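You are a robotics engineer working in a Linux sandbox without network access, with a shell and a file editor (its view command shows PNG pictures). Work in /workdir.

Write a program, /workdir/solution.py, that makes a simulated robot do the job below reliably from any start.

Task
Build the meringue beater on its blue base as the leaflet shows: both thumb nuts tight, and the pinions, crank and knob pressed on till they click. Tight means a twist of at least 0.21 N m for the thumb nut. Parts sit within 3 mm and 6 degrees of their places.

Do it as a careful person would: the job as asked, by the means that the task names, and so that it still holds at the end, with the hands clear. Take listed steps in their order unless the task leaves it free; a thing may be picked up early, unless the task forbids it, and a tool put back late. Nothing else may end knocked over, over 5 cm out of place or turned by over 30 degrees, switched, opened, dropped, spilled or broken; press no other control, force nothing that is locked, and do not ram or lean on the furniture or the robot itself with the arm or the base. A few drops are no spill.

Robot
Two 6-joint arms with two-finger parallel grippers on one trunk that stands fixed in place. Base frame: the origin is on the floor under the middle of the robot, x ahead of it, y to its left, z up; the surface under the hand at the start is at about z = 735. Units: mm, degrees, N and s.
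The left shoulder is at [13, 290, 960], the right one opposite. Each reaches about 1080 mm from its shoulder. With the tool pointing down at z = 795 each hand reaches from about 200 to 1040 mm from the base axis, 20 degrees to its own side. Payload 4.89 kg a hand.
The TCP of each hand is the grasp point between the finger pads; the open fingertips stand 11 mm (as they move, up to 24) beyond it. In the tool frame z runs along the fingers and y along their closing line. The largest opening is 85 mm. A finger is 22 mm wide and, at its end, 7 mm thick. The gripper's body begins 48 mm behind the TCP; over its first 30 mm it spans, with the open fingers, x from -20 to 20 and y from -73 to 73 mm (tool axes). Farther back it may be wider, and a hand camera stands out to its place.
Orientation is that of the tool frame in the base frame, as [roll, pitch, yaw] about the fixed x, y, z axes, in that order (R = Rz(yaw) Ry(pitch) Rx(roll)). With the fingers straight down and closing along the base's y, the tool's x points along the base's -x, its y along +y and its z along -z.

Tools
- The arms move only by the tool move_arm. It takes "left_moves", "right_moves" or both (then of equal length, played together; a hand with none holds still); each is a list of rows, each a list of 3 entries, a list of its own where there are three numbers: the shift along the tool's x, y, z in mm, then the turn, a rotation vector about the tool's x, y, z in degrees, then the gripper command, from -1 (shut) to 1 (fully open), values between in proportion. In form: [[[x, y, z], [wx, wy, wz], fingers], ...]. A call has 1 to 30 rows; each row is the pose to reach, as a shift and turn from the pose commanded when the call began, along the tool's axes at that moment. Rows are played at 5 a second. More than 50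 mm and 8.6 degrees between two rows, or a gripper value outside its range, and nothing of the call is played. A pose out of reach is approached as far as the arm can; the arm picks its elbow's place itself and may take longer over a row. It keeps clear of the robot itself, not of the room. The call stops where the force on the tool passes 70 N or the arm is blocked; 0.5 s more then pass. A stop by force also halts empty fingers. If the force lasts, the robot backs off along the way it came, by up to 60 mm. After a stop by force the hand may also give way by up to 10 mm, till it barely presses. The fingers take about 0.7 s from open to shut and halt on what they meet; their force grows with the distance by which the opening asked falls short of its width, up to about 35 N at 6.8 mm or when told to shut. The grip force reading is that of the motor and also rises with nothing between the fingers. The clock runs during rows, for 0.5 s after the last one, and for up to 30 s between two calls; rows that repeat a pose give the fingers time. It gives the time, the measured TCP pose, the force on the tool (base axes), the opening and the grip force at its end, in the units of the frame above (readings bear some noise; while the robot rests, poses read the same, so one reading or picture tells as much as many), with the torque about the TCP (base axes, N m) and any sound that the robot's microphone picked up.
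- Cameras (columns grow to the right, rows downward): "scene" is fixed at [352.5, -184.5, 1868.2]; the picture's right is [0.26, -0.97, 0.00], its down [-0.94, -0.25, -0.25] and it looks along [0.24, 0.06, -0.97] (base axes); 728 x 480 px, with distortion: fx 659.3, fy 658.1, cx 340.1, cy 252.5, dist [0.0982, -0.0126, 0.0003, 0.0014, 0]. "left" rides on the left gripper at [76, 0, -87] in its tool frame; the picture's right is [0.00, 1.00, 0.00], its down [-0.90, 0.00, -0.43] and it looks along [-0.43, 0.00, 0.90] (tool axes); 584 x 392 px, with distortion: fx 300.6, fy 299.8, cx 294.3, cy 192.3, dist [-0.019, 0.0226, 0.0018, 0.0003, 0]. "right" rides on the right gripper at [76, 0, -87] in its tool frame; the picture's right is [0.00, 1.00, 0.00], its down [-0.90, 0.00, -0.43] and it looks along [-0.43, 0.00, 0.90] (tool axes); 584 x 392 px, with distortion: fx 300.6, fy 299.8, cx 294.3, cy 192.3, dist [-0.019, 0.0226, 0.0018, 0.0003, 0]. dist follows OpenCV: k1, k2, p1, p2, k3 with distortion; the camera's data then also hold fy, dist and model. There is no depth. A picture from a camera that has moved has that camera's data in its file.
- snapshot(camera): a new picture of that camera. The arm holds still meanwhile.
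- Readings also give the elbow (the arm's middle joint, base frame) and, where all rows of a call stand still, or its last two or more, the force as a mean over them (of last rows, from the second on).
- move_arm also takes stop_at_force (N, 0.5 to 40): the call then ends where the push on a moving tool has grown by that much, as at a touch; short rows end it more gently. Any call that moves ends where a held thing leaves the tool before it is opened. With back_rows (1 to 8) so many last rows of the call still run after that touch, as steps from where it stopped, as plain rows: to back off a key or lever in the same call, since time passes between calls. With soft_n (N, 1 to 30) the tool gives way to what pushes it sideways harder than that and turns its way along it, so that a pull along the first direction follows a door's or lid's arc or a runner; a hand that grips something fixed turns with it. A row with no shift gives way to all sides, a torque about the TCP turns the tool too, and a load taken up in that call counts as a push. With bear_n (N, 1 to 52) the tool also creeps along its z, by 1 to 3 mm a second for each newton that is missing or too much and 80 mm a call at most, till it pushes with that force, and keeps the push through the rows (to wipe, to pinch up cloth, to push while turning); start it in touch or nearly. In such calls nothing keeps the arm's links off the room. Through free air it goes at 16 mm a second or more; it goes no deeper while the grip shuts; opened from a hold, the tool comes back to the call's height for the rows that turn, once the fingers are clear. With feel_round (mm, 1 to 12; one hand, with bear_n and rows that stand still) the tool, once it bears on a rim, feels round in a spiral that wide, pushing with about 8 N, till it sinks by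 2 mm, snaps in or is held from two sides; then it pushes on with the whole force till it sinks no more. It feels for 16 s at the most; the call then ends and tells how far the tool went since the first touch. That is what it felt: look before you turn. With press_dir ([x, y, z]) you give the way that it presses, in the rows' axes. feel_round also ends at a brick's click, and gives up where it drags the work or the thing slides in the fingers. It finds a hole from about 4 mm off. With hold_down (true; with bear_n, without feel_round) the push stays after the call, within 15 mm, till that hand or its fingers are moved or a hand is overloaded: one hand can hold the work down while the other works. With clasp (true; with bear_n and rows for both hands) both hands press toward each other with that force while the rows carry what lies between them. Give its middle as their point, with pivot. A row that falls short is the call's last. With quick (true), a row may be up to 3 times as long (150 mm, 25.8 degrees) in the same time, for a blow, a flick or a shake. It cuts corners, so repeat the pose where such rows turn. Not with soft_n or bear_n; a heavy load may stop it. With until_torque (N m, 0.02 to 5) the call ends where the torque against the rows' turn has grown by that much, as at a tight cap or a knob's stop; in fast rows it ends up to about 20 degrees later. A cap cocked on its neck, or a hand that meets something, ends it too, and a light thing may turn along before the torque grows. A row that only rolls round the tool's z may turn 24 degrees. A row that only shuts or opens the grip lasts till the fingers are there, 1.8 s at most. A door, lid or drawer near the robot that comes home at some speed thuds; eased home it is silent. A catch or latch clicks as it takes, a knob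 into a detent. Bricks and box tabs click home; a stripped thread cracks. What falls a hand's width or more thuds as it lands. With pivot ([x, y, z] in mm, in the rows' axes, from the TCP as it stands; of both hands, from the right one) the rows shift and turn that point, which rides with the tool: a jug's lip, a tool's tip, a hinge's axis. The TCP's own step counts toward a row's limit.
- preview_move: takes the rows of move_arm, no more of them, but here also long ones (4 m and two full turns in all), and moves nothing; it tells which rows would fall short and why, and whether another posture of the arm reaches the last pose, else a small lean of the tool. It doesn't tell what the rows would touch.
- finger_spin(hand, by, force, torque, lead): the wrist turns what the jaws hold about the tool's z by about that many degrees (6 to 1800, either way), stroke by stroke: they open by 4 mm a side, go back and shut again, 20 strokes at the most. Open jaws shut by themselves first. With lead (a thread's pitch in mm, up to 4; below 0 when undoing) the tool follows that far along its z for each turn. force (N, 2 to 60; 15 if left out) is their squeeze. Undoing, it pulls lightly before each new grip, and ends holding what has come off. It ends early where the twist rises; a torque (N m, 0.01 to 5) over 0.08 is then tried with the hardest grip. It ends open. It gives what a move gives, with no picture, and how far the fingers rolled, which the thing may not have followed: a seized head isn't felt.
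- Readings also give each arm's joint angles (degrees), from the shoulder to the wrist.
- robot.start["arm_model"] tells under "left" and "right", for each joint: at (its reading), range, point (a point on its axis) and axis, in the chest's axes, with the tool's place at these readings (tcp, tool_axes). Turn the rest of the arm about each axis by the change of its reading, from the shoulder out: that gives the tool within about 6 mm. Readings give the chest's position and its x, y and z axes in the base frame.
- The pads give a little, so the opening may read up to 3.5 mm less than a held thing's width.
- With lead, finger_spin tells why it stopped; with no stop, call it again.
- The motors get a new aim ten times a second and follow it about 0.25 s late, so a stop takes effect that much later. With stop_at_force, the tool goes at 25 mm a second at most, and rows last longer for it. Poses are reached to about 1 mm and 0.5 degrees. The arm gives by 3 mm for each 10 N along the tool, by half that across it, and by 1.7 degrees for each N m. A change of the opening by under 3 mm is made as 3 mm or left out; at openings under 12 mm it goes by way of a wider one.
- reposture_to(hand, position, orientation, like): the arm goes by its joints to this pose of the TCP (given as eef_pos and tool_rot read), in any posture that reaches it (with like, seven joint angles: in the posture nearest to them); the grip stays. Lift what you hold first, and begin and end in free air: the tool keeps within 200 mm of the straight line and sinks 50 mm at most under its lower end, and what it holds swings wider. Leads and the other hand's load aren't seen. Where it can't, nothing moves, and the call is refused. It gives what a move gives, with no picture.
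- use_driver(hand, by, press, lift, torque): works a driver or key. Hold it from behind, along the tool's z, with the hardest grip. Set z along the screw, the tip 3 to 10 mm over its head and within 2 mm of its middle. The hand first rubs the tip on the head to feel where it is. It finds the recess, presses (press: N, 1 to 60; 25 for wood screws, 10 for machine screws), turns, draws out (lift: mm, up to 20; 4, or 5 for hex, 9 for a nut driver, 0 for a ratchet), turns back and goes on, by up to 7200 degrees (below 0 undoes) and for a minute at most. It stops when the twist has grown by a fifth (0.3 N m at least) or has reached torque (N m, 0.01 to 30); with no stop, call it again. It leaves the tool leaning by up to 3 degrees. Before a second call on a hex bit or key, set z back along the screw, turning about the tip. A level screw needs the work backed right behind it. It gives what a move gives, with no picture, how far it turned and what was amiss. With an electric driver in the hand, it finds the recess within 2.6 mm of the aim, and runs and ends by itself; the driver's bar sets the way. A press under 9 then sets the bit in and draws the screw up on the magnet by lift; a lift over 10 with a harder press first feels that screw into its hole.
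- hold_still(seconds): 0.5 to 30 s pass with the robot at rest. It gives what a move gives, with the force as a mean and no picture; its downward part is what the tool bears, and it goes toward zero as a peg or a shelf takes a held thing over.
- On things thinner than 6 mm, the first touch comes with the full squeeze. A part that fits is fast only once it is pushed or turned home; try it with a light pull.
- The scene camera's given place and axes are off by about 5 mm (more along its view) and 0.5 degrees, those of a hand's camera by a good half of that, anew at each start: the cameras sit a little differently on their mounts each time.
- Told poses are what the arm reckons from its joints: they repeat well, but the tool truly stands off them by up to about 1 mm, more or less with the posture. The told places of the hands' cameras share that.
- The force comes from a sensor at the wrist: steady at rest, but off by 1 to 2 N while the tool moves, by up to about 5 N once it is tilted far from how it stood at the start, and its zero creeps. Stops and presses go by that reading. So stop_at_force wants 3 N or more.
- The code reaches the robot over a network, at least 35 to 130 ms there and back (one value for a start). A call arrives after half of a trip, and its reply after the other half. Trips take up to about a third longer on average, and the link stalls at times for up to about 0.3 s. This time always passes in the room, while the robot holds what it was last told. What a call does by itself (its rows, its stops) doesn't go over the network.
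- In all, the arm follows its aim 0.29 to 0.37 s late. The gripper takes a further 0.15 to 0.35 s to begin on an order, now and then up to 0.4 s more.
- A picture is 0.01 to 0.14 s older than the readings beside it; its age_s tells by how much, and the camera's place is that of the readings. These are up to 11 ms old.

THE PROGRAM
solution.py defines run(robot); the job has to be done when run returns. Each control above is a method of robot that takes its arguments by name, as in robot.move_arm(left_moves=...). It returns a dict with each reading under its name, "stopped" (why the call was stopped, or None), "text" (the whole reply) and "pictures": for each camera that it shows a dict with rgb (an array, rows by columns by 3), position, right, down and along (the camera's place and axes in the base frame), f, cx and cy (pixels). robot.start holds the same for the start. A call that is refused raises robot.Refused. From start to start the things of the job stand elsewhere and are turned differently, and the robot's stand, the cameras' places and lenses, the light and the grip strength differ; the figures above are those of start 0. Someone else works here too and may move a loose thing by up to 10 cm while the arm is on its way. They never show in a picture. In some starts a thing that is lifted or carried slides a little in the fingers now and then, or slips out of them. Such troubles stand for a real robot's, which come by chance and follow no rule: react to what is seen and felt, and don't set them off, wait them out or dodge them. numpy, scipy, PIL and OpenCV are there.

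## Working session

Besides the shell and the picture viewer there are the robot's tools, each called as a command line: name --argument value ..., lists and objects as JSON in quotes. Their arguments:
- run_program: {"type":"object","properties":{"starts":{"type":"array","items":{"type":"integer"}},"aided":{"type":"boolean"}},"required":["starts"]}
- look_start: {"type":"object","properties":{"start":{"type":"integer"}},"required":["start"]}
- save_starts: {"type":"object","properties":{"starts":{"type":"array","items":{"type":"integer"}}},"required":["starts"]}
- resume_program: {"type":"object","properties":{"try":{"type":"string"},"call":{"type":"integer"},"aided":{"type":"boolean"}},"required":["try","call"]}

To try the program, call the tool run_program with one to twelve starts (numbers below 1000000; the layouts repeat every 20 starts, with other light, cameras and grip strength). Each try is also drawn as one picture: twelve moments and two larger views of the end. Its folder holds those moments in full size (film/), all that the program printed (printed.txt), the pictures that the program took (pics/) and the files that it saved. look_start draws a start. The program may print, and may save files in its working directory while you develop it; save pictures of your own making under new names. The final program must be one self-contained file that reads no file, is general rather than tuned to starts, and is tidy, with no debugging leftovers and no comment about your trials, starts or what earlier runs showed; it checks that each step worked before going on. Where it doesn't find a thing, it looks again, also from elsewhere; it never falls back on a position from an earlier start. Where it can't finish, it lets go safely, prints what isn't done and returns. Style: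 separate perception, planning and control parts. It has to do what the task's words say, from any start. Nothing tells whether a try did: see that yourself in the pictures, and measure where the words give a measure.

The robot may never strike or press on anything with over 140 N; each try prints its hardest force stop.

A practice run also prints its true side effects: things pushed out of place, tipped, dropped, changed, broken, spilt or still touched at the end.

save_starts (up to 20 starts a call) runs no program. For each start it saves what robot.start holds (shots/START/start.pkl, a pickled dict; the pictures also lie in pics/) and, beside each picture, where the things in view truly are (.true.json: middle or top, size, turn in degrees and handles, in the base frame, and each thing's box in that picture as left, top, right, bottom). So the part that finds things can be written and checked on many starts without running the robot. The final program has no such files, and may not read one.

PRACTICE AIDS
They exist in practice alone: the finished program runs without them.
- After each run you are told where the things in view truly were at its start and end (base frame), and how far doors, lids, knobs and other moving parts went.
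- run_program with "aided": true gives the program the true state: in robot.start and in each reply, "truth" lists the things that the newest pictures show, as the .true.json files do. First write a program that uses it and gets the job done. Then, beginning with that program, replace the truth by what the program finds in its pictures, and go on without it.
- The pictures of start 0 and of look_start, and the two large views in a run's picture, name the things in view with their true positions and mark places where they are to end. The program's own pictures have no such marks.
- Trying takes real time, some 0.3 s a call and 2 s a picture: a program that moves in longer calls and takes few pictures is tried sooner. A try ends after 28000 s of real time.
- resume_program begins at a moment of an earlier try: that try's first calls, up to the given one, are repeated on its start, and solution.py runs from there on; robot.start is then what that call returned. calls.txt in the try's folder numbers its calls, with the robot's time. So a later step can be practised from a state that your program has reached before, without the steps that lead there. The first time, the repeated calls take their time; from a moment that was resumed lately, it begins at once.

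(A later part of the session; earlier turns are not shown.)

```bash
cd /workdir; cat src/30_vision.py src/35_survey.py
```

```text
# ----------------------------------------------------------------------------
# Perception, part 1: fitting the edges of a known shape to pictures
# ----------------------------------------------------------------------------

NOMINAL_MOUNT = shift(76, 0, -87) @ turn(-19.97, -20.0, 88.41)
RAY_STEPS = np.r_[np.arange(0.9, 10, 0.9), np.arange(10, 50, 2.5), np.arange(50, 230, 5)]


def in_sight(eye, points, bodies):
    """Which points have no opaque body between them and the eye."""
    seen, sight = np.ones(len(points), bool), unit(eye - points)
    for body in bodies:
        if body.kind is JAR:
            continue
        offset = body.middle - points
        along = np.maximum((offset * sight).sum(1), 0)
        near = seen & (norm(offset - sight * along[:, None]) < body.kind.shape.size / 2)
        if near.any():
            rays = points[near, None] + sight[near, None] * RAY_STEPS[:, None]
            seen[near] = body.distance(rays.reshape(-1, 3), 1.0).reshape(near.sum(), -1).min(1) > -0.3
    return seen


class Picture:
    """A picture from a hand's camera, with the camera's true pose."""

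    def __init__(self, data, tool, mount, opening):
        self.data, self.tool, self.camera, self.opening = data, tool, tool @ mount, opening
        rgb = data['rgb'].astype(np.float32)
        self.height, self.width = rgb.shape[:2]
        self.image = cv2.GaussianBlur(rgb, (0, 0), 0.7) * np.float32(110 / max(np.median(rgb[:220]), 20))

    @property
    def eye(self):
        return self.camera[:3, 3]

    def project(self, points):
        local = (points - self.eye) @ self.camera[:3, :3]
        depth = np.maximum(local[..., 2], 1.0)
        x, y = np.clip(local[..., 0] / depth, -2, 2), np.clip(local[..., 1] / depth, -2, 2)
        k1, k2, p1, p2, k3 = self.data['dist']
        r = x * x + y * y
        scale = 1 + r * (k1 + r * (k2 + r * k3))
        return np.stack([self.data['cx'] + self.data['f'] * (x * scale + 2 * p1 * x * y + p2 * (r + 2 * x * x)),
                         self.data['cy'] + self.data['fy'] * (y * scale + p1 * (r + 2 * y * y) + 2 * p2 * x * y)], -1)

    def contains(self, pixels, margin=3):
        return ((pixels >= margin) & (pixels <= (self.width - 1 - margin, self.height - 1 - margin))).all(-1)

    def sample(self, layer, pixels, how=cv2.INTER_LINEAR):
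        pixels = np.asarray(pixels, np.float32)
        return cv2.remap(layer, pixels[..., 0], pixels[..., 1], how, borderMode=cv2.BORDER_REPLICATE)

    @cached_property
    def unmasked(self):
        """1 at the pixels that the fingers leave free, 0 elsewhere."""
        mask = np.ones((self.height, self.width), np.float32)
        for corners in finger_blocks(self.opening):
            outline = cv2.convexHull(self.project(apply(self.tool, corners)).astype(np.float32))
            cv2.fillConvexPoly(mask, np.round(outline).astype(np.int32), 0)
        return cv2.erode(mask, np.ones((5, 5), np.uint8))

    def visible(self, points, bodies):
        """Which points lie in the picture and behind neither the fingers nor the given bodies."""
        pixels = self.project(points)
        seen = self.contains(pixels) & (self.sample(self.unmasked, pixels[None])[0] > 0.5)
        seen[seen] = in_sight(self.eye, points[seen], bodies)
        return seen

    @cached_property
    def ridges(self):
        """Thin bright lines, as on the jar."""
        bright = self.image[..., 1:].mean(2)
        return bright - cv2.morphologyEx(bright, cv2.MORPH_OPEN, np.ones((7, 7), np.uint8))

    @cached_property
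    def directions(self):
        """At each pixel, the doubled direction of an edge there, as a vector of length below one."""
        gx, gy = (cv2.Sobel(self.image, cv2.CV_32F, *order) / 8 for order in ((1, 0), (0, 1)))
        xx, yy, xy = (cv2.GaussianBlur((a * b).sum(2), (0, 0), 0.7) for a, b in ((gx, gx), (gy, gy), (gx, gy)))
        return np.dstack([xx - yy, 2 * xy]) / (xx + yy + 30)[..., None]

    def normals(self, points, tangents):
        pixels = self.project(points)
        along = unit(self.project(points + 0.1 * tangents) - pixels)
        return pixels, along[:, ::-1] * (1, -1)

    def find_edges(self, pixels, normals, reach, ridge=False):
        """How far along each normal the best edge lies, and a weight for it."""
        offsets = np.arange(-reach - 1, reach + 1.01, 0.25)
        line = pixels[:, None] + normals[:, None] * offsets[:, None]
        side = normals[:, None, ::-1] * (0.7, -0.7)
        layer = self.ridges if ridge else self.image
        profile = sum(self.sample(layer, line + k * side, cv2.INTER_CUBIC) for k in (-1, 0, 1)) / 3
        strength = profile[:, 2:-2] if ridge else norm(profile[:, 4:] - profile[:, :-4])
        offsets = offsets[3:-3]
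        before, here, after = strength[:, :-2], strength[:, 1:-1], strength[:, 2:]
        merit = np.where((here >= before) & (here > after), np.minimum(here, 25 + here / 4), 0)
        merit = merit * np.exp(-(offsets / reach) ** 2)
        rows, best = np.arange(len(pixels)), merit.argmax(1)
        a, b, c = before[rows, best], here[rows, best], after[rows, best]
        offset = offsets[best] + 0.125 * (a - c) / np.minimum(a - 2 * b + c, -1e-6)
        return np.clip(offset, -reach, reach), (merit[rows, best] > 4) * np.minimum(b / 20, 1)


def outline_in(picture, kind, T, others=(), limit=600):
    """Those edge points of a thing at T that the picture shows, and their directions, in its own frame."""
    points, tangents = kind.shape.edges(apply(inverse(T), picture.eye))
    keep = np.unique(np.linspace(0, len(points) - 1, min(len(points), limit)).astype(int))
    points, tangents = points[keep], tangents[keep]
    seen = picture.visible(apply(T, points), [Body(kind, T)] + list(others))
    return points[seen], tangents[seen]


def edge_rows(picture, points, tangents, centre, reach, ridge=False):
    """Least-squares rows: how a shift and a turn about `centre` would move points onto their edges."""
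    pixels, normals = picture.normals(points, tangents)
    offset, weight = picture.find_edges(pixels, normals, reach, ridge)
    slope = np.stack([((picture.project(points + 0.05 * axis) - pixels) * normals).sum(1) / 0.05
                      for axis in np.eye(3)], 1)
    return np.c_[slope, np.radians(np.cross(points - centre, slope))], offset, weight


def robust_step(rows, offset, weight, reach, stiffness, pull):
    """The step that best meets the edges, outliers aside, against a prior that pulls back."""
    step = np.zeros(6)
    for width in (reach, reach / 2, reach / 3):
        w = weight / (1 + ((offset - rows @ step) / width) ** 2) ** 2 / 0.7 ** 2
        step = np.linalg.solve(rows.T @ (rows * w[:, None]) + stiffness, rows.T @ (w * offset) + stiffness @ pull)
    return step


def fit(bodies, pictures, freedom, others=(), reaches=(4, 3, 2, 1.5, 1.5), axes=np.eye(3), centre=None):
    """The motion that best lays the bodies, as one rigid group, on the pictures' edges.

    freedom: how far they may be off, as three shifts and three turns along `axes`."""
    frame = np.kron(np.eye(2), axes)
    stiffness = frame @ np.diag(1 / np.maximum(freedom, 1e-3) ** 2) @ frame.T
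    centre = bodies[0].middle if centre is None else centre
    motion, outlines = pose(), []
    for index, reach in enumerate(reaches):
        if index % 2 == 0:
            moved = [Body(b.kind, motion @ b.pose) for b in bodies]
            outlines = [(picture, body, *outline_in(picture, body.kind, now.pose,
                                                    [b for b in moved if b is not now] + list(others)))
                        for picture in pictures for body, now in zip(bodies, moved)]
        here = apply(motion, centre)
        found = [edge_rows(picture, apply(motion @ body.pose, points), tangents @ (motion @ body.pose)[:3, :3].T,
                           here, reach, body.kind is JAR)
                 for picture, body, points, tangents in outlines if len(points)]
        if not found:
            break
        pull = -np.r_[here - centre, rotation_vector(motion)]
        step = robust_step(*(np.concatenate(column) for column in zip(*found)), reach, stiffness, pull)
        motion = shift(*step[:3]) @ about(here, turn(*step[3:])) @ motion
    return motion


def agreement(directions, normals):
    """How well each row of sampled edge directions agrees with the expected normals."""
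    nx, ny = normals.T
    return (directions[..., 0] * (nx * nx - ny * ny) + directions[..., 1] * 2 * nx * ny).mean(1)


def edge_scores(picture, kind, T, others=(), shifts=np.zeros((1, 3)), blur=0.0, limit=600):
    """How well the picture's edges bear out the thing at each shift from T, and from how many points."""
    points, tangents = outline_in(picture, kind, T, others, limit)
    if len(points) < 8:
        return np.zeros(len(shifts)), 0
    points = apply(T, points)
    pixels, normals = picture.normals(points, tangents @ T[:3, :3].T)
    slopes = np.stack([picture.project(points + axis) - pixels for axis in np.eye(3)])
    pixels = pixels + np.tensordot(shifts, slopes, 1)
    layer = picture.ridges if kind is JAR else picture.directions
    values = picture.sample(cv2.GaussianBlur(layer, (0, 0), blur) if blur else layer, pixels)
    if kind is JAR:
        return (values / (values + 10)).mean(1), len(points)
    return agreement(values, normals), len(points)


def support(kind, T, pictures, others=()):
    """How well the pictures bear out the thing at T: about 0 where it is not, up to 1."""
    found = [edge_scores(picture, kind, T, others) for picture in pictures]
    return sum(score[0] * count for score, count in found) / (sum(count for _, count in found) + 10)


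def search(kind, T, pictures, others, radius, turns=(0,), step=1.5, keep=1):
    """The best poses among level shifts and turns of T, by the pictures' edges."""
    grid = np.arange(-int(radius / step), int(radius / step) + 1) * step
    shifts = np.array([(x, y, 0) for x in grid for y in grid if np.hypot(x, y) <= radius + 1e-6])
    results = []
    for angle in turns:
        turned = about(apply(T, kind.shape.middle), turn(z=angle)) @ T
        found = [edge_scores(picture, kind, turned, others, shifts, 0.8, 260) for picture in pictures]
        scores = sum(score * count for score, count in found) / (sum(count for _, count in found) + 10)
        results.append((scores.max(), shift(*shifts[scores.argmax()]) @ turned))
    return [T for _, T in sorted(results, key=lambda result: -result[0])[:keep]]


def pad_edges():
    """Points and directions of the edges of the fully open finger pads, in the tool frame."""
    segments = [((11, 43.96, -24), (11, 43.96, 6)), ((11, 49.04, -24), (11, 49.04, 0)),
                ((-11, 42.56, -22), (-11, 42.56, 5)), ((-6, 42.56, 10.93), (6, 42.56, 10.93)),
                ((11, 44.6, 7.28), (11, 48.4, 7.28)), ((11, 44.6, -26.59), (11, 48.4, -26.59))]
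    points, tangents = [], []
    for segment, count in zip(segments, (16, 14, 16, 10, 8, 8)):
        for side in (1, -1):
            a, b = np.array(segment) * (1, side, 1)
            points.append(np.linspace(a, b, count))
            tangents.append(np.tile(unit(b - a), (count, 1)))
    return np.vstack(points), np.vstack(tangents)


def find_mount(shots):
    """The camera's true pose on its hand, from how the open finger pads show in its pictures,
    and the share of the pads' edges that bear it out."""
    data = dict(shots[0], rgb=np.mean([shot['rgb'] for shot in shots], axis=0))
    picture = Picture(data, pose(), NOMINAL_MOUNT, FULL_OPENING)
    points, tangents = pad_edges()
    offsets = np.array(list(product(np.arange(-10, 10.1, 0.8), repeat=3)))
    scores = agreement(picture.sample(cv2.GaussianBlur(picture.directions, (0, 0), 1.5),
                                      picture.project(points - offsets[:, None])), picture.normals(points, tangents)[1])
    stiffness = np.diag(1 / np.array([4, 4, 4, 0.3, 0.3, 0.3]) ** 2)
    results = []
    for offset in offsets[np.argsort(-scores)[:60:5]]:
        picture.camera = shift(*offset) @ NOMINAL_MOUNT
        for reach in (5, 4, 3, 2, 1.5, 1.5, 1.5):
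            rows, miss, weight = edge_rows(picture, points, tangents, picture.eye, reach)
            pull = np.r_[picture.eye - NOMINAL_MOUNT[:3, 3], rotation_vector(picture.camera @ inverse(NOMINAL_MOUNT))]
            step = robust_step(rows, miss, 4 * weight, reach, stiffness, pull)
            picture.camera = shift(*-step[:3]) @ about(picture.eye, turn(*-step[3:])) @ picture.camera
        results.append((picture.camera, float((weight * (np.abs(miss) < 0.4)).mean())))
    return max(results, key=lambda result: result[1])
# ----------------------------------------------------------------------------
# Perception, part 2: finding the bench and the things on it
# ----------------------------------------------------------------------------

CELL = 2.0
WHOLE_AREA = np.array([(200.0, -760.0), (1300.0, 760.0)])


def ramp(values, low, high):
    return np.clip((values - low) / (high - low), 0, 1)


def colour_layers(picture, wood):
    """How much each pixel has of each colour, judged against the log colour of the bench's wood."""
    red, green, blue = np.moveaxis(np.log(picture.image + 6) - wood, 2, 0)
    cool, fresh = blue - red - 0.16 * ramp(green, 0.25, 0.6), green - red     # sunlit wood looks paler
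    blueness = ramp(cool, 0.55, 0.8)
    return {'blue': blueness, 'red': ramp(-fresh, 0.17, 0.3), 'yellow': ramp(fresh - 0.45 * cool, 0.07, 0.15),
            'grey': ramp(cool, 0.2, 0.38) * (1 - blueness), 'foreign': ramp(cool, 0.15, 0.3),
            'glass': picture.ridges / (picture.ridges + 10), 'wood': green, 'rough': green}


def wood_colour(picture):
    """The log colour of the bench in a picture: the median of its warmer pixels."""
    pixels = np.log(picture.image[::3, ::3][picture.unmasked[::3, ::3] > 0] + 6)
    cool, fresh = pixels[:, 2] - pixels[:, 0], pixels[:, 1] - pixels[:, 0]
    warm = (cool < -0.33) & (fresh > -0.45) & (np.abs(fresh - 0.42 * cool) < 0.1)
    return np.median(pixels[warm], axis=0) if warm.sum() > 300 else np.median(pixels, axis=0) + (0.2, 0, -0.3)


def cover(picture, points):
    """The pixels within the convex outline of points, with a narrow margin."""
    local = (points - picture.eye) @ picture.camera[:3, :3]
    local, data = local[local[:, 2] > 20], picture.data
    mask = np.zeros((picture.height, picture.width), np.uint8)
    if len(local) > 2:
        pixels = local[:, :2] / local[:, 2:] * (data['f'], data['fy']) + (data['cx'], data['cy'])
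        outline = cv2.convexHull(np.round(pixels).astype(np.int32))
        cv2.polylines(cv2.fillConvexPoly(mask, outline, 1), [outline], True, 1, 3)
    return mask > 0


class Overview:
    """Pictures laid together on level planes over an area of the bench. Rows run along y."""

    def __init__(self, pictures, low, high):
        self.pictures, self.corner = pictures, np.array(low, float)
        self.blocks = np.ceil((high - self.corner) / (4 * CELL)).astype(int)
        self.layers = [colour_layers(picture, wood_colour(picture)) for picture in pictures]
        self.heights = [np.where(picture.unmasked > 0, -100, 1000).astype(np.float32) for picture in pictures]

    def point(self, row, column):
        return self.corner + CELL * (np.array([column, row]) + 0.5)

    def confine(self, bench):
        """Leaves out the pixels that show what lies beyond the bench."""
        x, y = np.meshgrid(*np.linspace(bench.low + 15, bench.high - 15, 60).T)
        for picture, heights in zip(self.pictures, self.heights):
            heights[~cover(picture, np.c_[x.ravel(), y.ravel(), np.full(x.size, BENCH_Z)])] = 1000

    def hide(self, body):
        """Notes how high a known body stands at the pixels that show it."""
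        for (picture, heights), lump in product(zip(self.pictures, self.heights), body.kind.shape.lumps):
            if body.kind is not JAR:
                points = apply(body.pose, lump)
                pixels = cover(picture, points)
                heights[pixels] = np.maximum(heights[pixels], points[:, 2].max() - BENCH_Z)

    def plane(self, colour, level):
        """The mean of a colour over the pictures at a height, and where any picture shows that plane."""
        x, y = np.meshgrid(*(self.corner[i] + 4 * CELL * (np.arange(self.blocks[i]) + 0.5) for i in (0, 1)))
        points = np.dstack([x, y, np.full_like(x, BENCH_Z + level)])
        tallest = 200 if level > 60 else 0      # high planes pass in front of most known bodies
        total, weights = 0.0, 1e-6
        for picture, layers, heights in zip(self.pictures, self.layers, self.heights):
            sight = picture.eye - points
            worth = (400 / norm(sight)) ** 2 * unit(sight)[..., 2].clip(0, 1) ** 2
            worth *= sight @ picture.camera[:3, 2] < 0
            pixels, worth = (cv2.resize(grid.astype(np.float32), None, fx=4, fy=4)
                             for grid in (picture.project(points), worth))
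            free = picture.contains(pixels) & (picture.sample(heights, pixels, cv2.INTER_NEAREST) < tallest)
            values = picture.sample(layers[colour], pixels)
            if colour == 'wood':
                values = off_grain(values)
            elif colour == 'rough':
                values, free = against_grain(values), cv2.erode(free.astype(np.uint8), np.ones((5, 3), np.uint8))
            total, weights = total + worth * free * values, weights + worth * free
        return (total / weights).astype(np.float32), weights > 0.02


def off_grain(brightness):
    """How far the brightness departs from that of the wood's grain, which runs down the columns."""
    coarse = cv2.resize(brightness, None, fx=1, fy=0.25, interpolation=cv2.INTER_AREA)
    grain = cv2.resize(median_filter(coarse, size=(15, 1)), brightness.shape[::-1])
    return np.clip((brightness - grain) / 0.2, -1, 1)


def against_grain(brightness):
    """How much the brightness changes along the wood's grain."""
    return ramp(np.abs(cv2.Sobel(brightness, cv2.CV_32F, 0, 1)) / (8 * CELL), 0.004, 0.02)


@dataclass
class Bench:
    """The corners of the bench's top. Walls may stand at its sides and its back."""
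    low: np.ndarray
    high: np.ndarray

    def to_edge(self, points):
        return np.minimum(points[..., :2] - self.low, self.high - points[..., :2]).min(-1)

    def to_walls(self, points):
        return np.minimum(points[..., 1] - self.low[1], (self.high - points[..., :2]).min(-1)) + 8


def find_bench(overview):
    foreign, seen = overview.plane('foreign', 0)
    wood = seen & (foreign < 0.5)
    limits = []
    for axis in (0, 1):
        kept = wood.sum(axis) >= 0.2 * seen.sum(axis)
        runs, _ = label(kept)
        inside = np.flatnonzero(runs == np.bincount(runs, wood.sum(axis) * kept).argmax())
        limits.append(inside[[0, -1]])
    return Bench(*(overview.point(row, column) for column, row in zip(*limits)))


@lru_cache(maxsize=None)
def stencil(kind, rest):
    """Weights that add up the colour on a resting thing and take off the colour round it."""
    halo = 9.0 if kind.colour == 'rough' else 0.0
    reach = norm(apply(rest.pose, kind.shape.skin)[:, :2]).max() + halo + 12
    span = np.arange(-int(reach / CELL), int(reach / CELL) + 1) * CELL
    x, y = np.meshgrid(span, span)
    body = Body(kind, rest.pose)
    gap = np.min([body.distance(np.c_[x.ravel(), y.ravel(), np.full(x.size, rest.level + dz)], 1.0)
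                  for dz in np.linspace(-2, rest.depth, 3 + int(rest.depth / 4))], 0)
    apart = cv2.distanceTransform((gap >= 0.4).reshape(x.shape).astype(np.uint8), cv2.DIST_L2, 5) * CELL
    inside, around = apart <= halo / 2, (apart > halo + 2.5) & (apart < halo + 9)
    return (inside / inside.sum() - around / around.sum()).astype(np.float32)


def candidates(overview, kind, rest, count):
    """Poses at which the colours suggest a thing that rests in the given way, with their scores."""
    plane, _ = overview.plane(kind.colour, rest.level)
    weights = stencil(kind, rest)
    middle = (len(weights) - 1) / 2
    step = np.clip(np.degrees(3.5 / middle), 4, 20)
    turns = np.arange(0, rest.period, step) if rest.period > 60 else [0]
    best, angle = np.full((2, *plane.shape), -1, np.float32), np.zeros((2, *plane.shape))
    for degrees in turns:
        turned = cv2.warpAffine(weights, cv2.getRotationMatrix2D((middle, middle), -degrees, 1), weights.shape)
        score, half = cv2.filter2D(plane, -1, turned, borderType=cv2.BORDER_REPLICATE), int(degrees >= 180)
        angle[half][score > best[half]] = degrees
        best[half] = np.maximum(best[half], score)
    found, apart = [], max(9, int(middle / 2.5))
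    for _ in range(count):
        half, row, column = np.unravel_index(best.argmax(), best.shape)
        T = shift(*overview.point(row, column), BENCH_Z) @ turn(z=angle[half, row, column]) @ rest.pose
        found.append((float(best.max()), T))
        best[half, max(row - apart, 0):row + apart + 1, max(column - apart, 0):column + apart + 1] = -1
    return found


def nearest_pictures(pictures, body, others, count=3):
    """The pictures that show most of a body."""
    skin = apply(body.pose, body.kind.shape.skin[::len(body.kind.shape.skin) // 40 + 1])
    worth = np.array([picture.visible(skin, others).mean() / norm(picture.eye - body.middle) for picture in pictures])
    return [pictures[i] for i in np.argsort(-worth)[:count] if worth[i] > 0.25 * worth.max()]


def resting_freedom(kind, T):
    """How far a thing that rests on the bench may be off a pose. A lying whisk may be propped up."""
    return np.array([4, 4, 1, 3, 3, 6] if kind is WHISK and tilt(T) > 20 else [4, 4, 0.15, 0.1, 0.1, 6])


def settle(kind, T, pictures, others, radius=6.0, turns=(0,)):
    """The pose near T at which a thing on the bench best fits the pictures, and its support."""
    fits = []
    for guess in search(kind, T, pictures, others, radius, turns, keep=2):
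        fitted = fit([Body(kind, guess)], pictures, resting_freedom(kind, T), others) @ guess
        fits.append((support(kind, fitted, pictures, others), fitted))
    return max(fits, key=lambda result: result[0])


def overlaps(body, others):
    """Whether a body would lie in another one."""
    for other in others:
        for a, b in ((body, other), (other, body)):
            if (b.distance(apply(a.pose, a.kind.shape.skin), 0) < 0.5).mean() > 0.12:
                return True
    return False


def detect(overview, kind, others):
    """Scores and poses of things of this kind that the pictures may show, the best first."""
    rough = [(score, T, rest) for rest in kind.rests for score, T in candidates(overview, kind, rest, 6)]
    rough = sorted((item for item in rough if not overlaps(Body(kind, item[1]), others)), key=lambda item: -item[0])
    found = []
    for score, T, rest in rough[:8]:
        pictures = nearest_pictures(overview.pictures, Body(kind, T), others)
        if not pictures or score < 0.5 * rough[0][0] and sum(total > kind.sure for total, _ in found) >= kind.count:
            continue
        span = np.degrees(4 / (len(stencil(kind, rest)) * CELL / 2))
        turns = np.linspace(-2 * span, 2 * span, 5) if rest.period > 60 else np.arange(0, rest.period or 1, 6)
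        if kind.colour == 'rough':
            turns = np.arange(0, rest.period or 1, 20)
        backing, T = settle(kind, T, pictures, others, 10 if kind.colour == 'rough' else 6, turns)
        found.append((score + backing, T))
    return sorted(found, key=lambda item: -item[0])


def front_evidence(base, pictures, others):
    """Above zero where the white FRONT label shows on the base's -y side, below zero on the other."""
    x, y = (grid.ravel() for grid in np.meshgrid(np.arange(-36, 36.1, 1.5), np.arange(58, 62.6, 1.5)))
    evidence = 0.0
    for side in (-1, 1):
        points, contrasts = apply(base.pose, np.c_[x, side * y, np.full(len(x), 15.0)]), []
        for picture in pictures:
            seen = picture.visible(points, [base] + others)
            red = np.log(picture.sample(picture.image, picture.project(points)[None])[0, :, 0] + 6)
            text, plain = red[seen & (np.abs(x) < 14)], red[seen & (np.abs(x) > 21)]
            if min(len(text), len(plain)) > 30:
                contrasts.append(text.mean() - np.median(plain))
        evidence -= side * (np.median(contrasts) - 0.12 if contrasts else 0)
    return evidence
```

```bash
cd /workdir; cat src/37_scene.py src/40_planning.py
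```

```text
# ----------------------------------------------------------------------------
# Perception, part 3: keeping track of where everything is
# ----------------------------------------------------------------------------

SEARCH_ORDER = (LEAFLET, BASE, DECK, RACK, SEAL, GEAR, BRIDGE, JAR, NUT, PINION, WHISK, CRANK, BLOCK, KNOB)
MOVED_BY = 110.0            # someone may move a thing this far


class Scene:
    """What is believed about the bench and the things on it."""

    def __init__(self):
        self.bench = Bench(*WHOLE_AREA)
        self.bodies = []
        self.built = {}     # the body that fills each step so far
        self.floor = BENCH_Z    # the height that the arms stay above

    def all(self, kind):
        return [body for body in self.bodies if body.kind is kind]

    def lacks(self, kind):
        return len(self.all(kind)) < kind.count

    def others(self, body):
        carrier = BRIDGE_REST if body.kind is BRIDGE else None
        return [other for other in self.bodies if other is not body and other.kind is not carrier]

    @property
    def base(self):
        return self.all(BASE)[0]

    @property
    def beater(self):
        return [self.base, *self.built.values()]

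    def unknown_height(self):
        """The height of the tallest thing that has not been found."""
        return max([kind.shape.bounds[1][2] for kind in (BASE, JAR, WHISK, RACK) if self.lacks(kind)] + [0])

    def put(self, body, T):
        """Notes that a body has been seen on the bench at T."""
        body.pose, body.built_in = T, body.kind is BASE
        if body not in self.bodies:
            self.bodies.append(body)
        if body.kind is BRIDGE and T[2, 3] > BENCH_Z + 10:
            self.bodies = [other for other in self.bodies if other.kind is not BRIDGE_REST]
            self.bodies.append(Body(BRIDGE_REST, T @ shift(z=-16)))

    def forget(self, body):
        if body.loose:
            self.bodies.remove(body)

    def build_in(self, step, body):
        body.built_in, self.built[step.name] = True, body

    def take_out(self, step):
        self.built.pop(step.name).built_in = False

    def move_beater(self, motion):
        for body in self.beater:
            body.pose = motion @ body.pose

    def seat(self, step):
        """The pose that a step's part has in the beater as it stands."""
        T = self.base.pose @ shift(*step.seat)
        if step.host:
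            host_seat = next(other.seat for other in STEPS if other.name == step.host)
            T[:2, 3] = apply(self.built[step.host].pose, np.subtract(step.seat, host_seat))[:2]
        return T

    def overview(self, pictures, low, high, known):
        """The pictures laid over an area, with the known bodies left out."""
        overview = Overview(pictures, np.maximum(low, self.bench.low), np.minimum(high, self.bench.high))
        if not self.lacks(LEAFLET):
            overview.confine(self.bench)
        for body in known:
            overview.hide(body)
        return overview


def take_stock(scene, pictures):
    """Adds to the scene the lacking things that the pictures show clearly. Returns the doubtful sightings."""
    if scene.lacks(LEAFLET):
        scene.bench = find_bench(Overview(pictures, *WHOLE_AREA))
    overview, doubtful = scene.overview(pictures, *WHOLE_AREA, scene.bodies), []
    for kind in SEARCH_ORDER:
        known = list(scene.bodies)
        for score, T in detect(overview, kind, known) if scene.lacks(kind) else ():
            body = Body(kind, T)
            if scene.lacks(kind) and not overlaps(body, scene.bodies):
                if score >= kind.sure:
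                    scene.put(body, T)
                elif score >= 0.6 * kind.sure and sum(other.kind is kind for other in doubtful) < 4:
                    doubtful.append(body)
        for body in scene.bodies:
            if body not in known:
                overview.hide(body)
        if kind is LEAFLET and not scene.lacks(LEAFLET):
            overview.confine(scene.bench)
    return doubtful


def find_near(scene, body, pictures, others):
    """The pose at which the pictures show a body on the bench near its last place, or None."""
    reach = MOVED_BY + body.kind.shape.size / 2
    overview = scene.overview(pictures, body.middle[:2] - reach, body.middle[:2] + reach, others)
    found = [T for score, T in detect(overview, body.kind, others)
             if score >= 0.88 * body.kind.sure and not overlaps(Body(body.kind, T), others)]
    return found[0] if found else None


def refit_loose(scene, body, picture, earlier):
    """The small motion that brings a loose body onto a new picture, or None if it is not there."""
    others = scene.others(body)
    backing, T = settle(body.kind, body.pose, [picture], others, radius=4.5)
    if backing < 0.25 or norm(Body(body.kind, T).middle - body.middle) > 4:
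        return None
    return fit([Body(body.kind, T)], [picture] + earlier, resting_freedom(body.kind, T), others) @ T @ inverse(body.pose)


def track_beater(scene, pictures, host=None):
    """Fits the beater, and then one of its parts, to the pictures. Returns whether it is there."""
    base = scene.base
    scene.move_beater(shift(*base.pose[:2, 3], BENCH_Z) @ turn(z=heading(base.pose)) @ inverse(base.pose))
    loose = [body for body in scene.bodies if body not in scene.beater]
    firm = [body for body in scene.beater if body.kind in (BASE, DECK, BRIDGE)]
    rest = [body for body in scene.bodies if body not in firm]
    motion = fit(firm, pictures, np.array([2, 2, 0.6, 0.05, 0.05, 1.5]), rest, reaches=(6, 4, 3, 2, 1.5, 1.5))
    moved = [Body(body.kind, motion @ body.pose) for body in scene.beater]
    backing = max(support(body.kind, body.pose, pictures, [b for b in moved if b is not body] + loose)
                  for body in moved if body.kind in (BASE, DECK))
    if backing < 0.4:
        return False
    scene.move_beater(motion)
    if host:
        host.pose = refit_built(scene, host, pictures, np.array([1, 1, 0.3, 0.3, 0.3, 6 if host.kind is CRANK else 0.5]))
    return True


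def find_beater(scene, pictures):
    """Finds the beater anew after it has been moved. Returns whether that worked."""
    base = scene.base
    loose = [body for body in scene.bodies if body not in scene.beater]
    reach = MOVED_BY + base.kind.shape.size / 2
    overview = scene.overview(pictures, base.middle[:2] - reach, base.middle[:2] + reach, loose)
    for _, T in detect(overview, BASE, loose)[:3]:
        turned = heading(T) - heading(base.pose)
        motion = T @ turn(z=wrap(turned, 180) - turned) @ inverse(base.pose)
        scene.move_beater(motion)
        if track_beater(scene, pictures):
            return True
        scene.move_beater(inverse(motion))
    return False


def refit_built(scene, body, pictures, freedom):
    """The pose that the pictures give for a part in the beater."""
    others, T = scene.others(body), body.pose
    centre = apply(T, (0, 0, 118 if body.kind is WHISK else body.kind.shape.middle[2]))
    if body.kind.round and body.kind.rests[0].period:
        T = search(body.kind, T, pictures, others, 1.5, np.arange(0, body.kind.rests[0].period, 3))[0]
    return fit([Body(body.kind, T)], pictures, freedom, others, centre=centre) @ T


def colour_share(scene, body, pictures):
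    """How much of a body's visible skin shows its colour; 1 for kinds that have no clear one."""
    if body.kind.colour in ('glass', 'rough'):
        return 1.0
    skin, values = apply(body.pose, body.kind.shape.skin), [0.0]
    for picture in pictures:
        layer = colour_layers(picture, wood_colour(picture))[body.kind.colour]
        values += list(picture.sample(layer, picture.project(skin)[None])[0][picture.visible(skin, scene.bodies)])
    return np.mean(values)


def seated(scene, step, pictures, slack):
    """Whether the pictures show a step's part in its place, at most `slack` too high."""
    body, seat = scene.built[step.name], scene.seat(step)
    body.pose = refit_built(scene, body, pictures, np.array([1, 1, 2, 1, 1, 2]))
    x, y, z = (body.pose - seat)[:3, 3]
    shows = min(support(body.kind, body.pose, pictures, scene.others(body)), colour_share(scene, body, pictures)) > 0.2
    return shows and np.hypot(x, y) < 3 and -3 < z < slack and tilt(body.pose) < 5


def fallen(body):
    """A first guess at the pose of a body that has left the hand."""
    rest = max(body.kind.rests, key=lambda rest: rest.pose[2, :3] @ body.pose[2, :3])
    return shift(*body.middle[:2], BENCH_Z) @ rest.pose


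def seen_in_hand(picture, kind, held, grip_point):
    """The pose in the tool frame at which a picture shows a held part, which may have slid or swung."""
    T, across = picture.tool @ held, picture.tool[:3, 1]
    centre = apply(T, grip_point)
    slides = np.outer(np.arange(0, 10.1, 0.5), -unit(UP - across * across[2]))
    best = (-np.inf, T)
    for swing in (0, -3, 3, -6, 6, -10, 10, -15, 15, -20, 20):
        swung = about(centre, turn(*(swing * across))) @ T
        scores = edge_scores(picture, kind, swung, (), slides, 0.8, 300)[0] - 0.01 * norm(slides) - 0.004 * abs(swing)
        best = max(best, (scores.max(), shift(*slides[scores.argmax()]) @ swung), key=lambda option: option[0])
    motion = fit([Body(kind, best[1])], [picture], np.array([0.8, 0.2, 0.8, 0.2, 1.5, 0.3]),
                 reaches=(3, 2, 1.5, 1.5), axes=picture.tool[:3, :3], centre=centre)
    return inverse(picture.tool) @ motion @ best[1]
# ----------------------------------------------------------------------------
# Planning, part 1: what an arm reaches and what it would touch
# ----------------------------------------------------------------------------

ROW_SHIFT, ROW_TURN = 46.0, 8.0
FAR = 60.0                  # gaps wider than this all count the same
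TRAVEL_HEIGHT = 235.0       # long ways pass this far above the bench
BACK_OFF = 60.0             # the hand waits this far back along its fingers
STRAIGHT = 20.0             # and covers so much of that way exactly along them


class Arm:
    """An arm's kinematics. Its six coordinates are the azimuth of its plane, the wrist's radius and
    height in that plane, the tool's elevation in the plane and sway out of it, and the tool's roll."""

    UPPER_ARM, FOREARM, OFFSET, WRIST, HAND, STRETCH = 425.0, 392.0, 134.0, 100.0, 242.0, 811.0
    RADII = np.array([62, 52, 62, 52, 62, 50, 50, 52, 54, 56, 70], float)

    def __init__(self, side):
        self.side = side
        self.root = np.array([60.0, 420.0 * side, 960.0])

    @staticmethod
    def axes(azimuth, elevation):
        """Outward along the plane, across it, and along the middle link of the wrist."""
        out = np.stack([np.cos(azimuth), np.sin(azimuth), np.zeros_like(azimuth)], -1)
        return out, np.cross(UP, out), np.cos(elevation)[:, None] * out + np.sin(elevation)[:, None] * UP

    def coordinates(self, tools):
        x, z = tools[:, :3, 0], tools[:, :3, 2]
        d = tools[:, :3, 3] - self.HAND * z - self.root
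        azimuth = np.arctan2(d[:, 1], d[:, 0]) + np.arcsin(self.side * self.OFFSET / np.maximum(norm(d[:, :2]), 135))
        elevation = np.arctan2(z[:, 0] * np.cos(azimuth) + z[:, 1] * np.sin(azimuth), -z[:, 2])
        out, across, link = self.axes(azimuth, elevation)
        wrist = d - self.WRIST * link
        sway = np.arcsin(np.clip((z * across).sum(1), -1, 1))
        roll = np.arctan2((x * np.cross(z, link)).sum(1), -(x * link).sum(1))
        return np.c_[np.degrees(azimuth), (wrist * out).sum(1), wrist[:, 2], np.degrees([elevation, sway, roll]).T]

    def tools(self, q):
        out, across, link = self.axes(np.radians(q[:, 0]), np.radians(q[:, 3]))
        sway, roll = np.radians(q[:, 4:5]), np.radians(q[:, 5:6])
        z = np.cos(sway) * np.cross(across, link) + np.sin(sway) * across
        x = np.sin(roll) * np.cross(z, link) - np.cos(roll) * link
        tools = np.tile(np.eye(4), (len(q), 1, 1))
        tools[:, :3, :3] = np.stack([x, np.cross(z, x), z], -1)
        tools[:, :3, 3] = (self.root + q[:, 1:2] * out + q[:, 2:3] * UP - self.side * self.OFFSET * across
                           + self.WRIST * link + self.HAND * z)
        return tools

    def reaches(self, q):
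        stretch = np.hypot(q[:, 1], q[:, 2])
        return ((stretch <= self.STRETCH + 1.5) & (stretch > 240) & (q[:, 1] > 60) & (-self.side * q[:, 0] < 55)
                & (q[:, 3] > -56) & (q[:, 3] < 85) & (np.abs(q[:, 4]) < 58) & (np.abs(q[:, 5]) < 168))

    def effort(self, q):
        """How awkward postures are."""
        stretch = np.hypot(q[:, 1], q[:, 2])
        return (np.maximum(stretch - 760, 0) / 40 + stretch / 1000 + (q[:, 5] / 150) ** 4
                + np.maximum(-q[:, 3], 0) / 40 + np.abs(q[:, 4]) / 60)

    def balls(self, q):
        """The middles of balls, of sizes RADII, that cover the wrist and the forearm."""
        out, across, link = self.axes(np.radians(q[:, 0]), np.radians(q[:, 3]))
        stretch = np.hypot(q[:, 1], q[:, 2])
        cosine = (self.UPPER_ARM ** 2 + stretch ** 2 - self.FOREARM ** 2) / (2 * self.UPPER_ARM * stretch)
        rise = (np.arctan2(q[:, 2], q[:, 1]) + np.arccos(np.clip(cosine, -1, 1)))[:, None]
        elbow = self.root + self.UPPER_ARM * (np.cos(rise) * out + np.sin(rise) * UP)
        first = self.root + q[:, 1:2] * out + q[:, 2:3] * UP
        second = first - self.side * self.OFFSET * across
        third = second + self.WRIST * link
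        return np.stack([third, (second + third) / 2, second, (first + second) / 2, first]
                        + [first + t * (elbow - first) for t in np.linspace(1 / 6, 1, 6)], 1)

    def drawn_in(self, q):
        """The postures with the wrist drawn in as far as the arm's length demands."""
        radius = np.minimum(q[:, 1], np.sqrt(np.maximum(self.STRETCH ** 2 - q[:, 2] ** 2, 0)))
        return np.c_[q[:, 0], radius, q[:, 2:]]

    def nearest(self, tools):
        """The tool pose, or poses, drawn in likewise."""
        return self.tools(self.drawn_in(self.coordinates(tools.reshape(-1, 4, 4)))).reshape(tools.shape)

    def backed_off(self, tools):
        return self.nearest(tools @ shift(z=-BACK_OFF))


@lru_cache(maxsize=None)
def hand_balls(opening):
    """Balls (x, y, z, radius) in the tool frame that cover the gripper and its camera."""
    y, tip = opening / 2, fingertip(opening)
    finger = [(x, y + t, tip - back, 0) for x in np.linspace(-PAD_WIDTH / 2, PAD_WIDTH / 2, 5)
              for t in (0, PAD_THICKNESS) for back in (0, 6, 14, 24, PAD_LENGTH)]
    finger += [(0, y + 6.5, tip - back, 7.5) for back in (13, 21, 29)]
    finger += [(0, y + 17, tip - 47, 18), (0, y / 2 + 30, -60, 25), (0, 45, -84, 31), (0, 15, -70, 27)]
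    body = [(0, 0, -108, 45), (0, 0, -150, 48), (0, 0, -195, 50), (82, 0, -100, 30), (50, 0, -112, 23),
            (-42, 0, -102, 31)]
    return np.vstack([finger, np.array(finger) * (1, -1, 1, 1), body])


def load_balls(kind, held):
    """The same for a thing that is held."""
    skin = kind.shape.skin[::len(kind.shape.skin) // 260 + 1]
    return np.c_[apply(held, skin), np.zeros(len(skin))]


def spread(tools, balls):
    return np.einsum('pij,nj->pni', tools[:, :3, :3], balls[:, :3]) + tools[:, None, :3, 3]


def gaps_to(bodies, points, radii):
    """For each row of balls, the least gap between them and the bodies."""
    flat, sizes = points.reshape(-1, 3), np.tile(radii, len(points))
    least = np.full(len(flat), FAR)
    for body in bodies:
        corners = apply(body.pose, body.kind.shape.corners)
        outside = np.maximum(corners.min(0) - flat, flat - corners.max(0)).max(1)
        near = np.flatnonzero(outside - sizes < least)
        if len(near):
            least[near] = np.minimum(least[near], body.distance(flat[near]) - sizes[near])
    return least.reshape(len(points), -1).min(1)


def gaps(scene, arm, tools, opening, ignore=()):
    """At each tool pose, the arm's gap to things and walls, and to the bench; -FAR out of reach."""
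    q = arm.coordinates(tools)
    ok = arm.reaches(q)
    things, bench = np.full(len(q), -FAR), np.full(len(q), -FAR)
    if ok.any():
        balls = hand_balls(round(opening))
        points = np.concatenate([spread(tools[ok], balls), arm.balls(q[ok])], 1)
        radii = np.r_[balls[:, 3], arm.RADII]
        things[ok] = np.minimum(gaps_to([b for b in scene.bodies if b not in ignore], points, radii),
                                (scene.bench.to_walls(points) - radii).min(1))
        bench[ok] = (points[..., 2] - radii).min(1) - scene.floor
    return things, bench


def load_gaps(scene, tools, load, held):
    """At each tool pose, a held body's gap to the other things and the bench."""
    points = spread(tools, load_balls(load.kind, held))
    others = [body for body in scene.bodies if body is not load]
    return np.minimum(gaps_to(others, points, np.zeros(points.shape[1])), points[..., 2].min(1) - BENCH_Z)


def route(scene, arm, start, goal, opening, load=None, held=None):
    """Rows that lead from one tool pose to another, slowly where they pass close to something."""
    ends = np.array([start, goal])
    q_ends = arm.coordinates(ends)
    balls = np.vstack([hand_balls(round(opening))] + ([load_balls(load.kind, held)] if load else []))
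    lowest = (spread(ends, balls)[..., 2] - balls[:, 3]).min(1) - BENCH_Z
    long_way = norm((goal - start)[:2, 3]) > 160
    best = None
    for top in (TRAVEL_HEIGHT, 280, 330) + ((190, 140) if long_way else (0, lowest.max(), lowest.max() + 50, 190)):
        high = q_ends + np.outer(np.maximum(top - lowest, 0), [0, 0, 1, 0, 0, 0])
        corners = [q_ends[0], high[0], high[1], q_ends[1]]
        q = np.vstack([np.linspace(a, b, int(np.abs((b - a) / (0.7, 8, 8, 2, 2, 4)).max()) + 2)
                       for a, b in zip(corners, corners[1:])])
        tools = arm.tools(arm.drawn_in(q))
        free = np.minimum(*gaps(scene, arm, tools, opening, [load]))
        if load:
            free = np.minimum(free, load_gaps(scene, tools, load, held))
        leaving = norm(tools[:, :3, 3] - start[:3, 3]) < 25
        if free[-1] <= 0 or (free < np.where(leaving, min(free[0] - 1, 3), min(free[-1] - 1, 3))).any():
            continue
        steps = np.linalg.inv(tools[:-1]) @ tools[1:]
        stride = np.clip(6 + 0.9 * minimum_filter1d(free, 5)[1:], 6, ROW_SHIFT)
        spans = np.maximum(norm(steps[:, :3, 3]) / stride,
                           np.degrees(Rotation.from_matrix(steps[:, :3, :3]).magnitude()) / ROW_TURN)
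        clock = np.r_[0, np.cumsum(spans + 1e-6)]
        cost = clock[-1] + 2 * spans[free[1:] < 15].sum() + 100 * (long_way and top < TRAVEL_HEIGHT)
        if best is None or cost < best[0]:
            best = cost, clock, tools
    if best is None:
        return None
    _, clock, tools = best
    at = np.interp(np.linspace(0, clock[-1], int(clock[-1]) + 2)[1:-1], clock, np.arange(len(clock)))
    return [blend(tools[int(i)], tools[int(i) + 1], i % 1) for i in at] + [goal]


def viewpoints(scene, arm, point, distance, marks=None, ignore=()):
    """Tool poses, the best first, from which the open hand's camera sees a point and the marks round it."""
    azimuth = np.degrees(np.arctan2(*(point - arm.root)[1::-1]))
    sight = (turn(y=10) @ NOMINAL_MOUNT)[:3, 2]
    options = [(lean, farther, turn(z=azimuth) @ turn(y=-lean) @ turn(z=roll) @ turn(y=180))
               for lean in (0, 15, 30) for farther in (1, 1.3, 1.7) for roll in range(-150, 151, 30)]
    tools = np.array([shift(*point) @ T @ shift(*(-sight * distance * farther - NOMINAL_MOUNT[:3, 3]))
                      for _, farther, T in options])
    free = np.minimum(*gaps(scene, arm, tools, FULL_OPENING))
    costs = (np.array([lean / 20 + 4 * (farther - 1) for lean, farther, _ in options])
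             + arm.effort(arm.coordinates(tools)) + np.maximum(30 - free, 0) / 8)
    chosen = [i for i in np.argsort(costs) if free[i] > 12][:24]
    marks = point[None] if marks is None else marks
    others = [body for body in scene.bodies if body not in ignore]
    for i in chosen:
        costs[i] += 12 * (1 - in_sight((tools[i] @ NOMINAL_MOUNT)[:3, 3], marks, others).mean())
    return [(costs[i], tools[i]) for i in sorted(chosen, key=lambda i: costs[i])]
```

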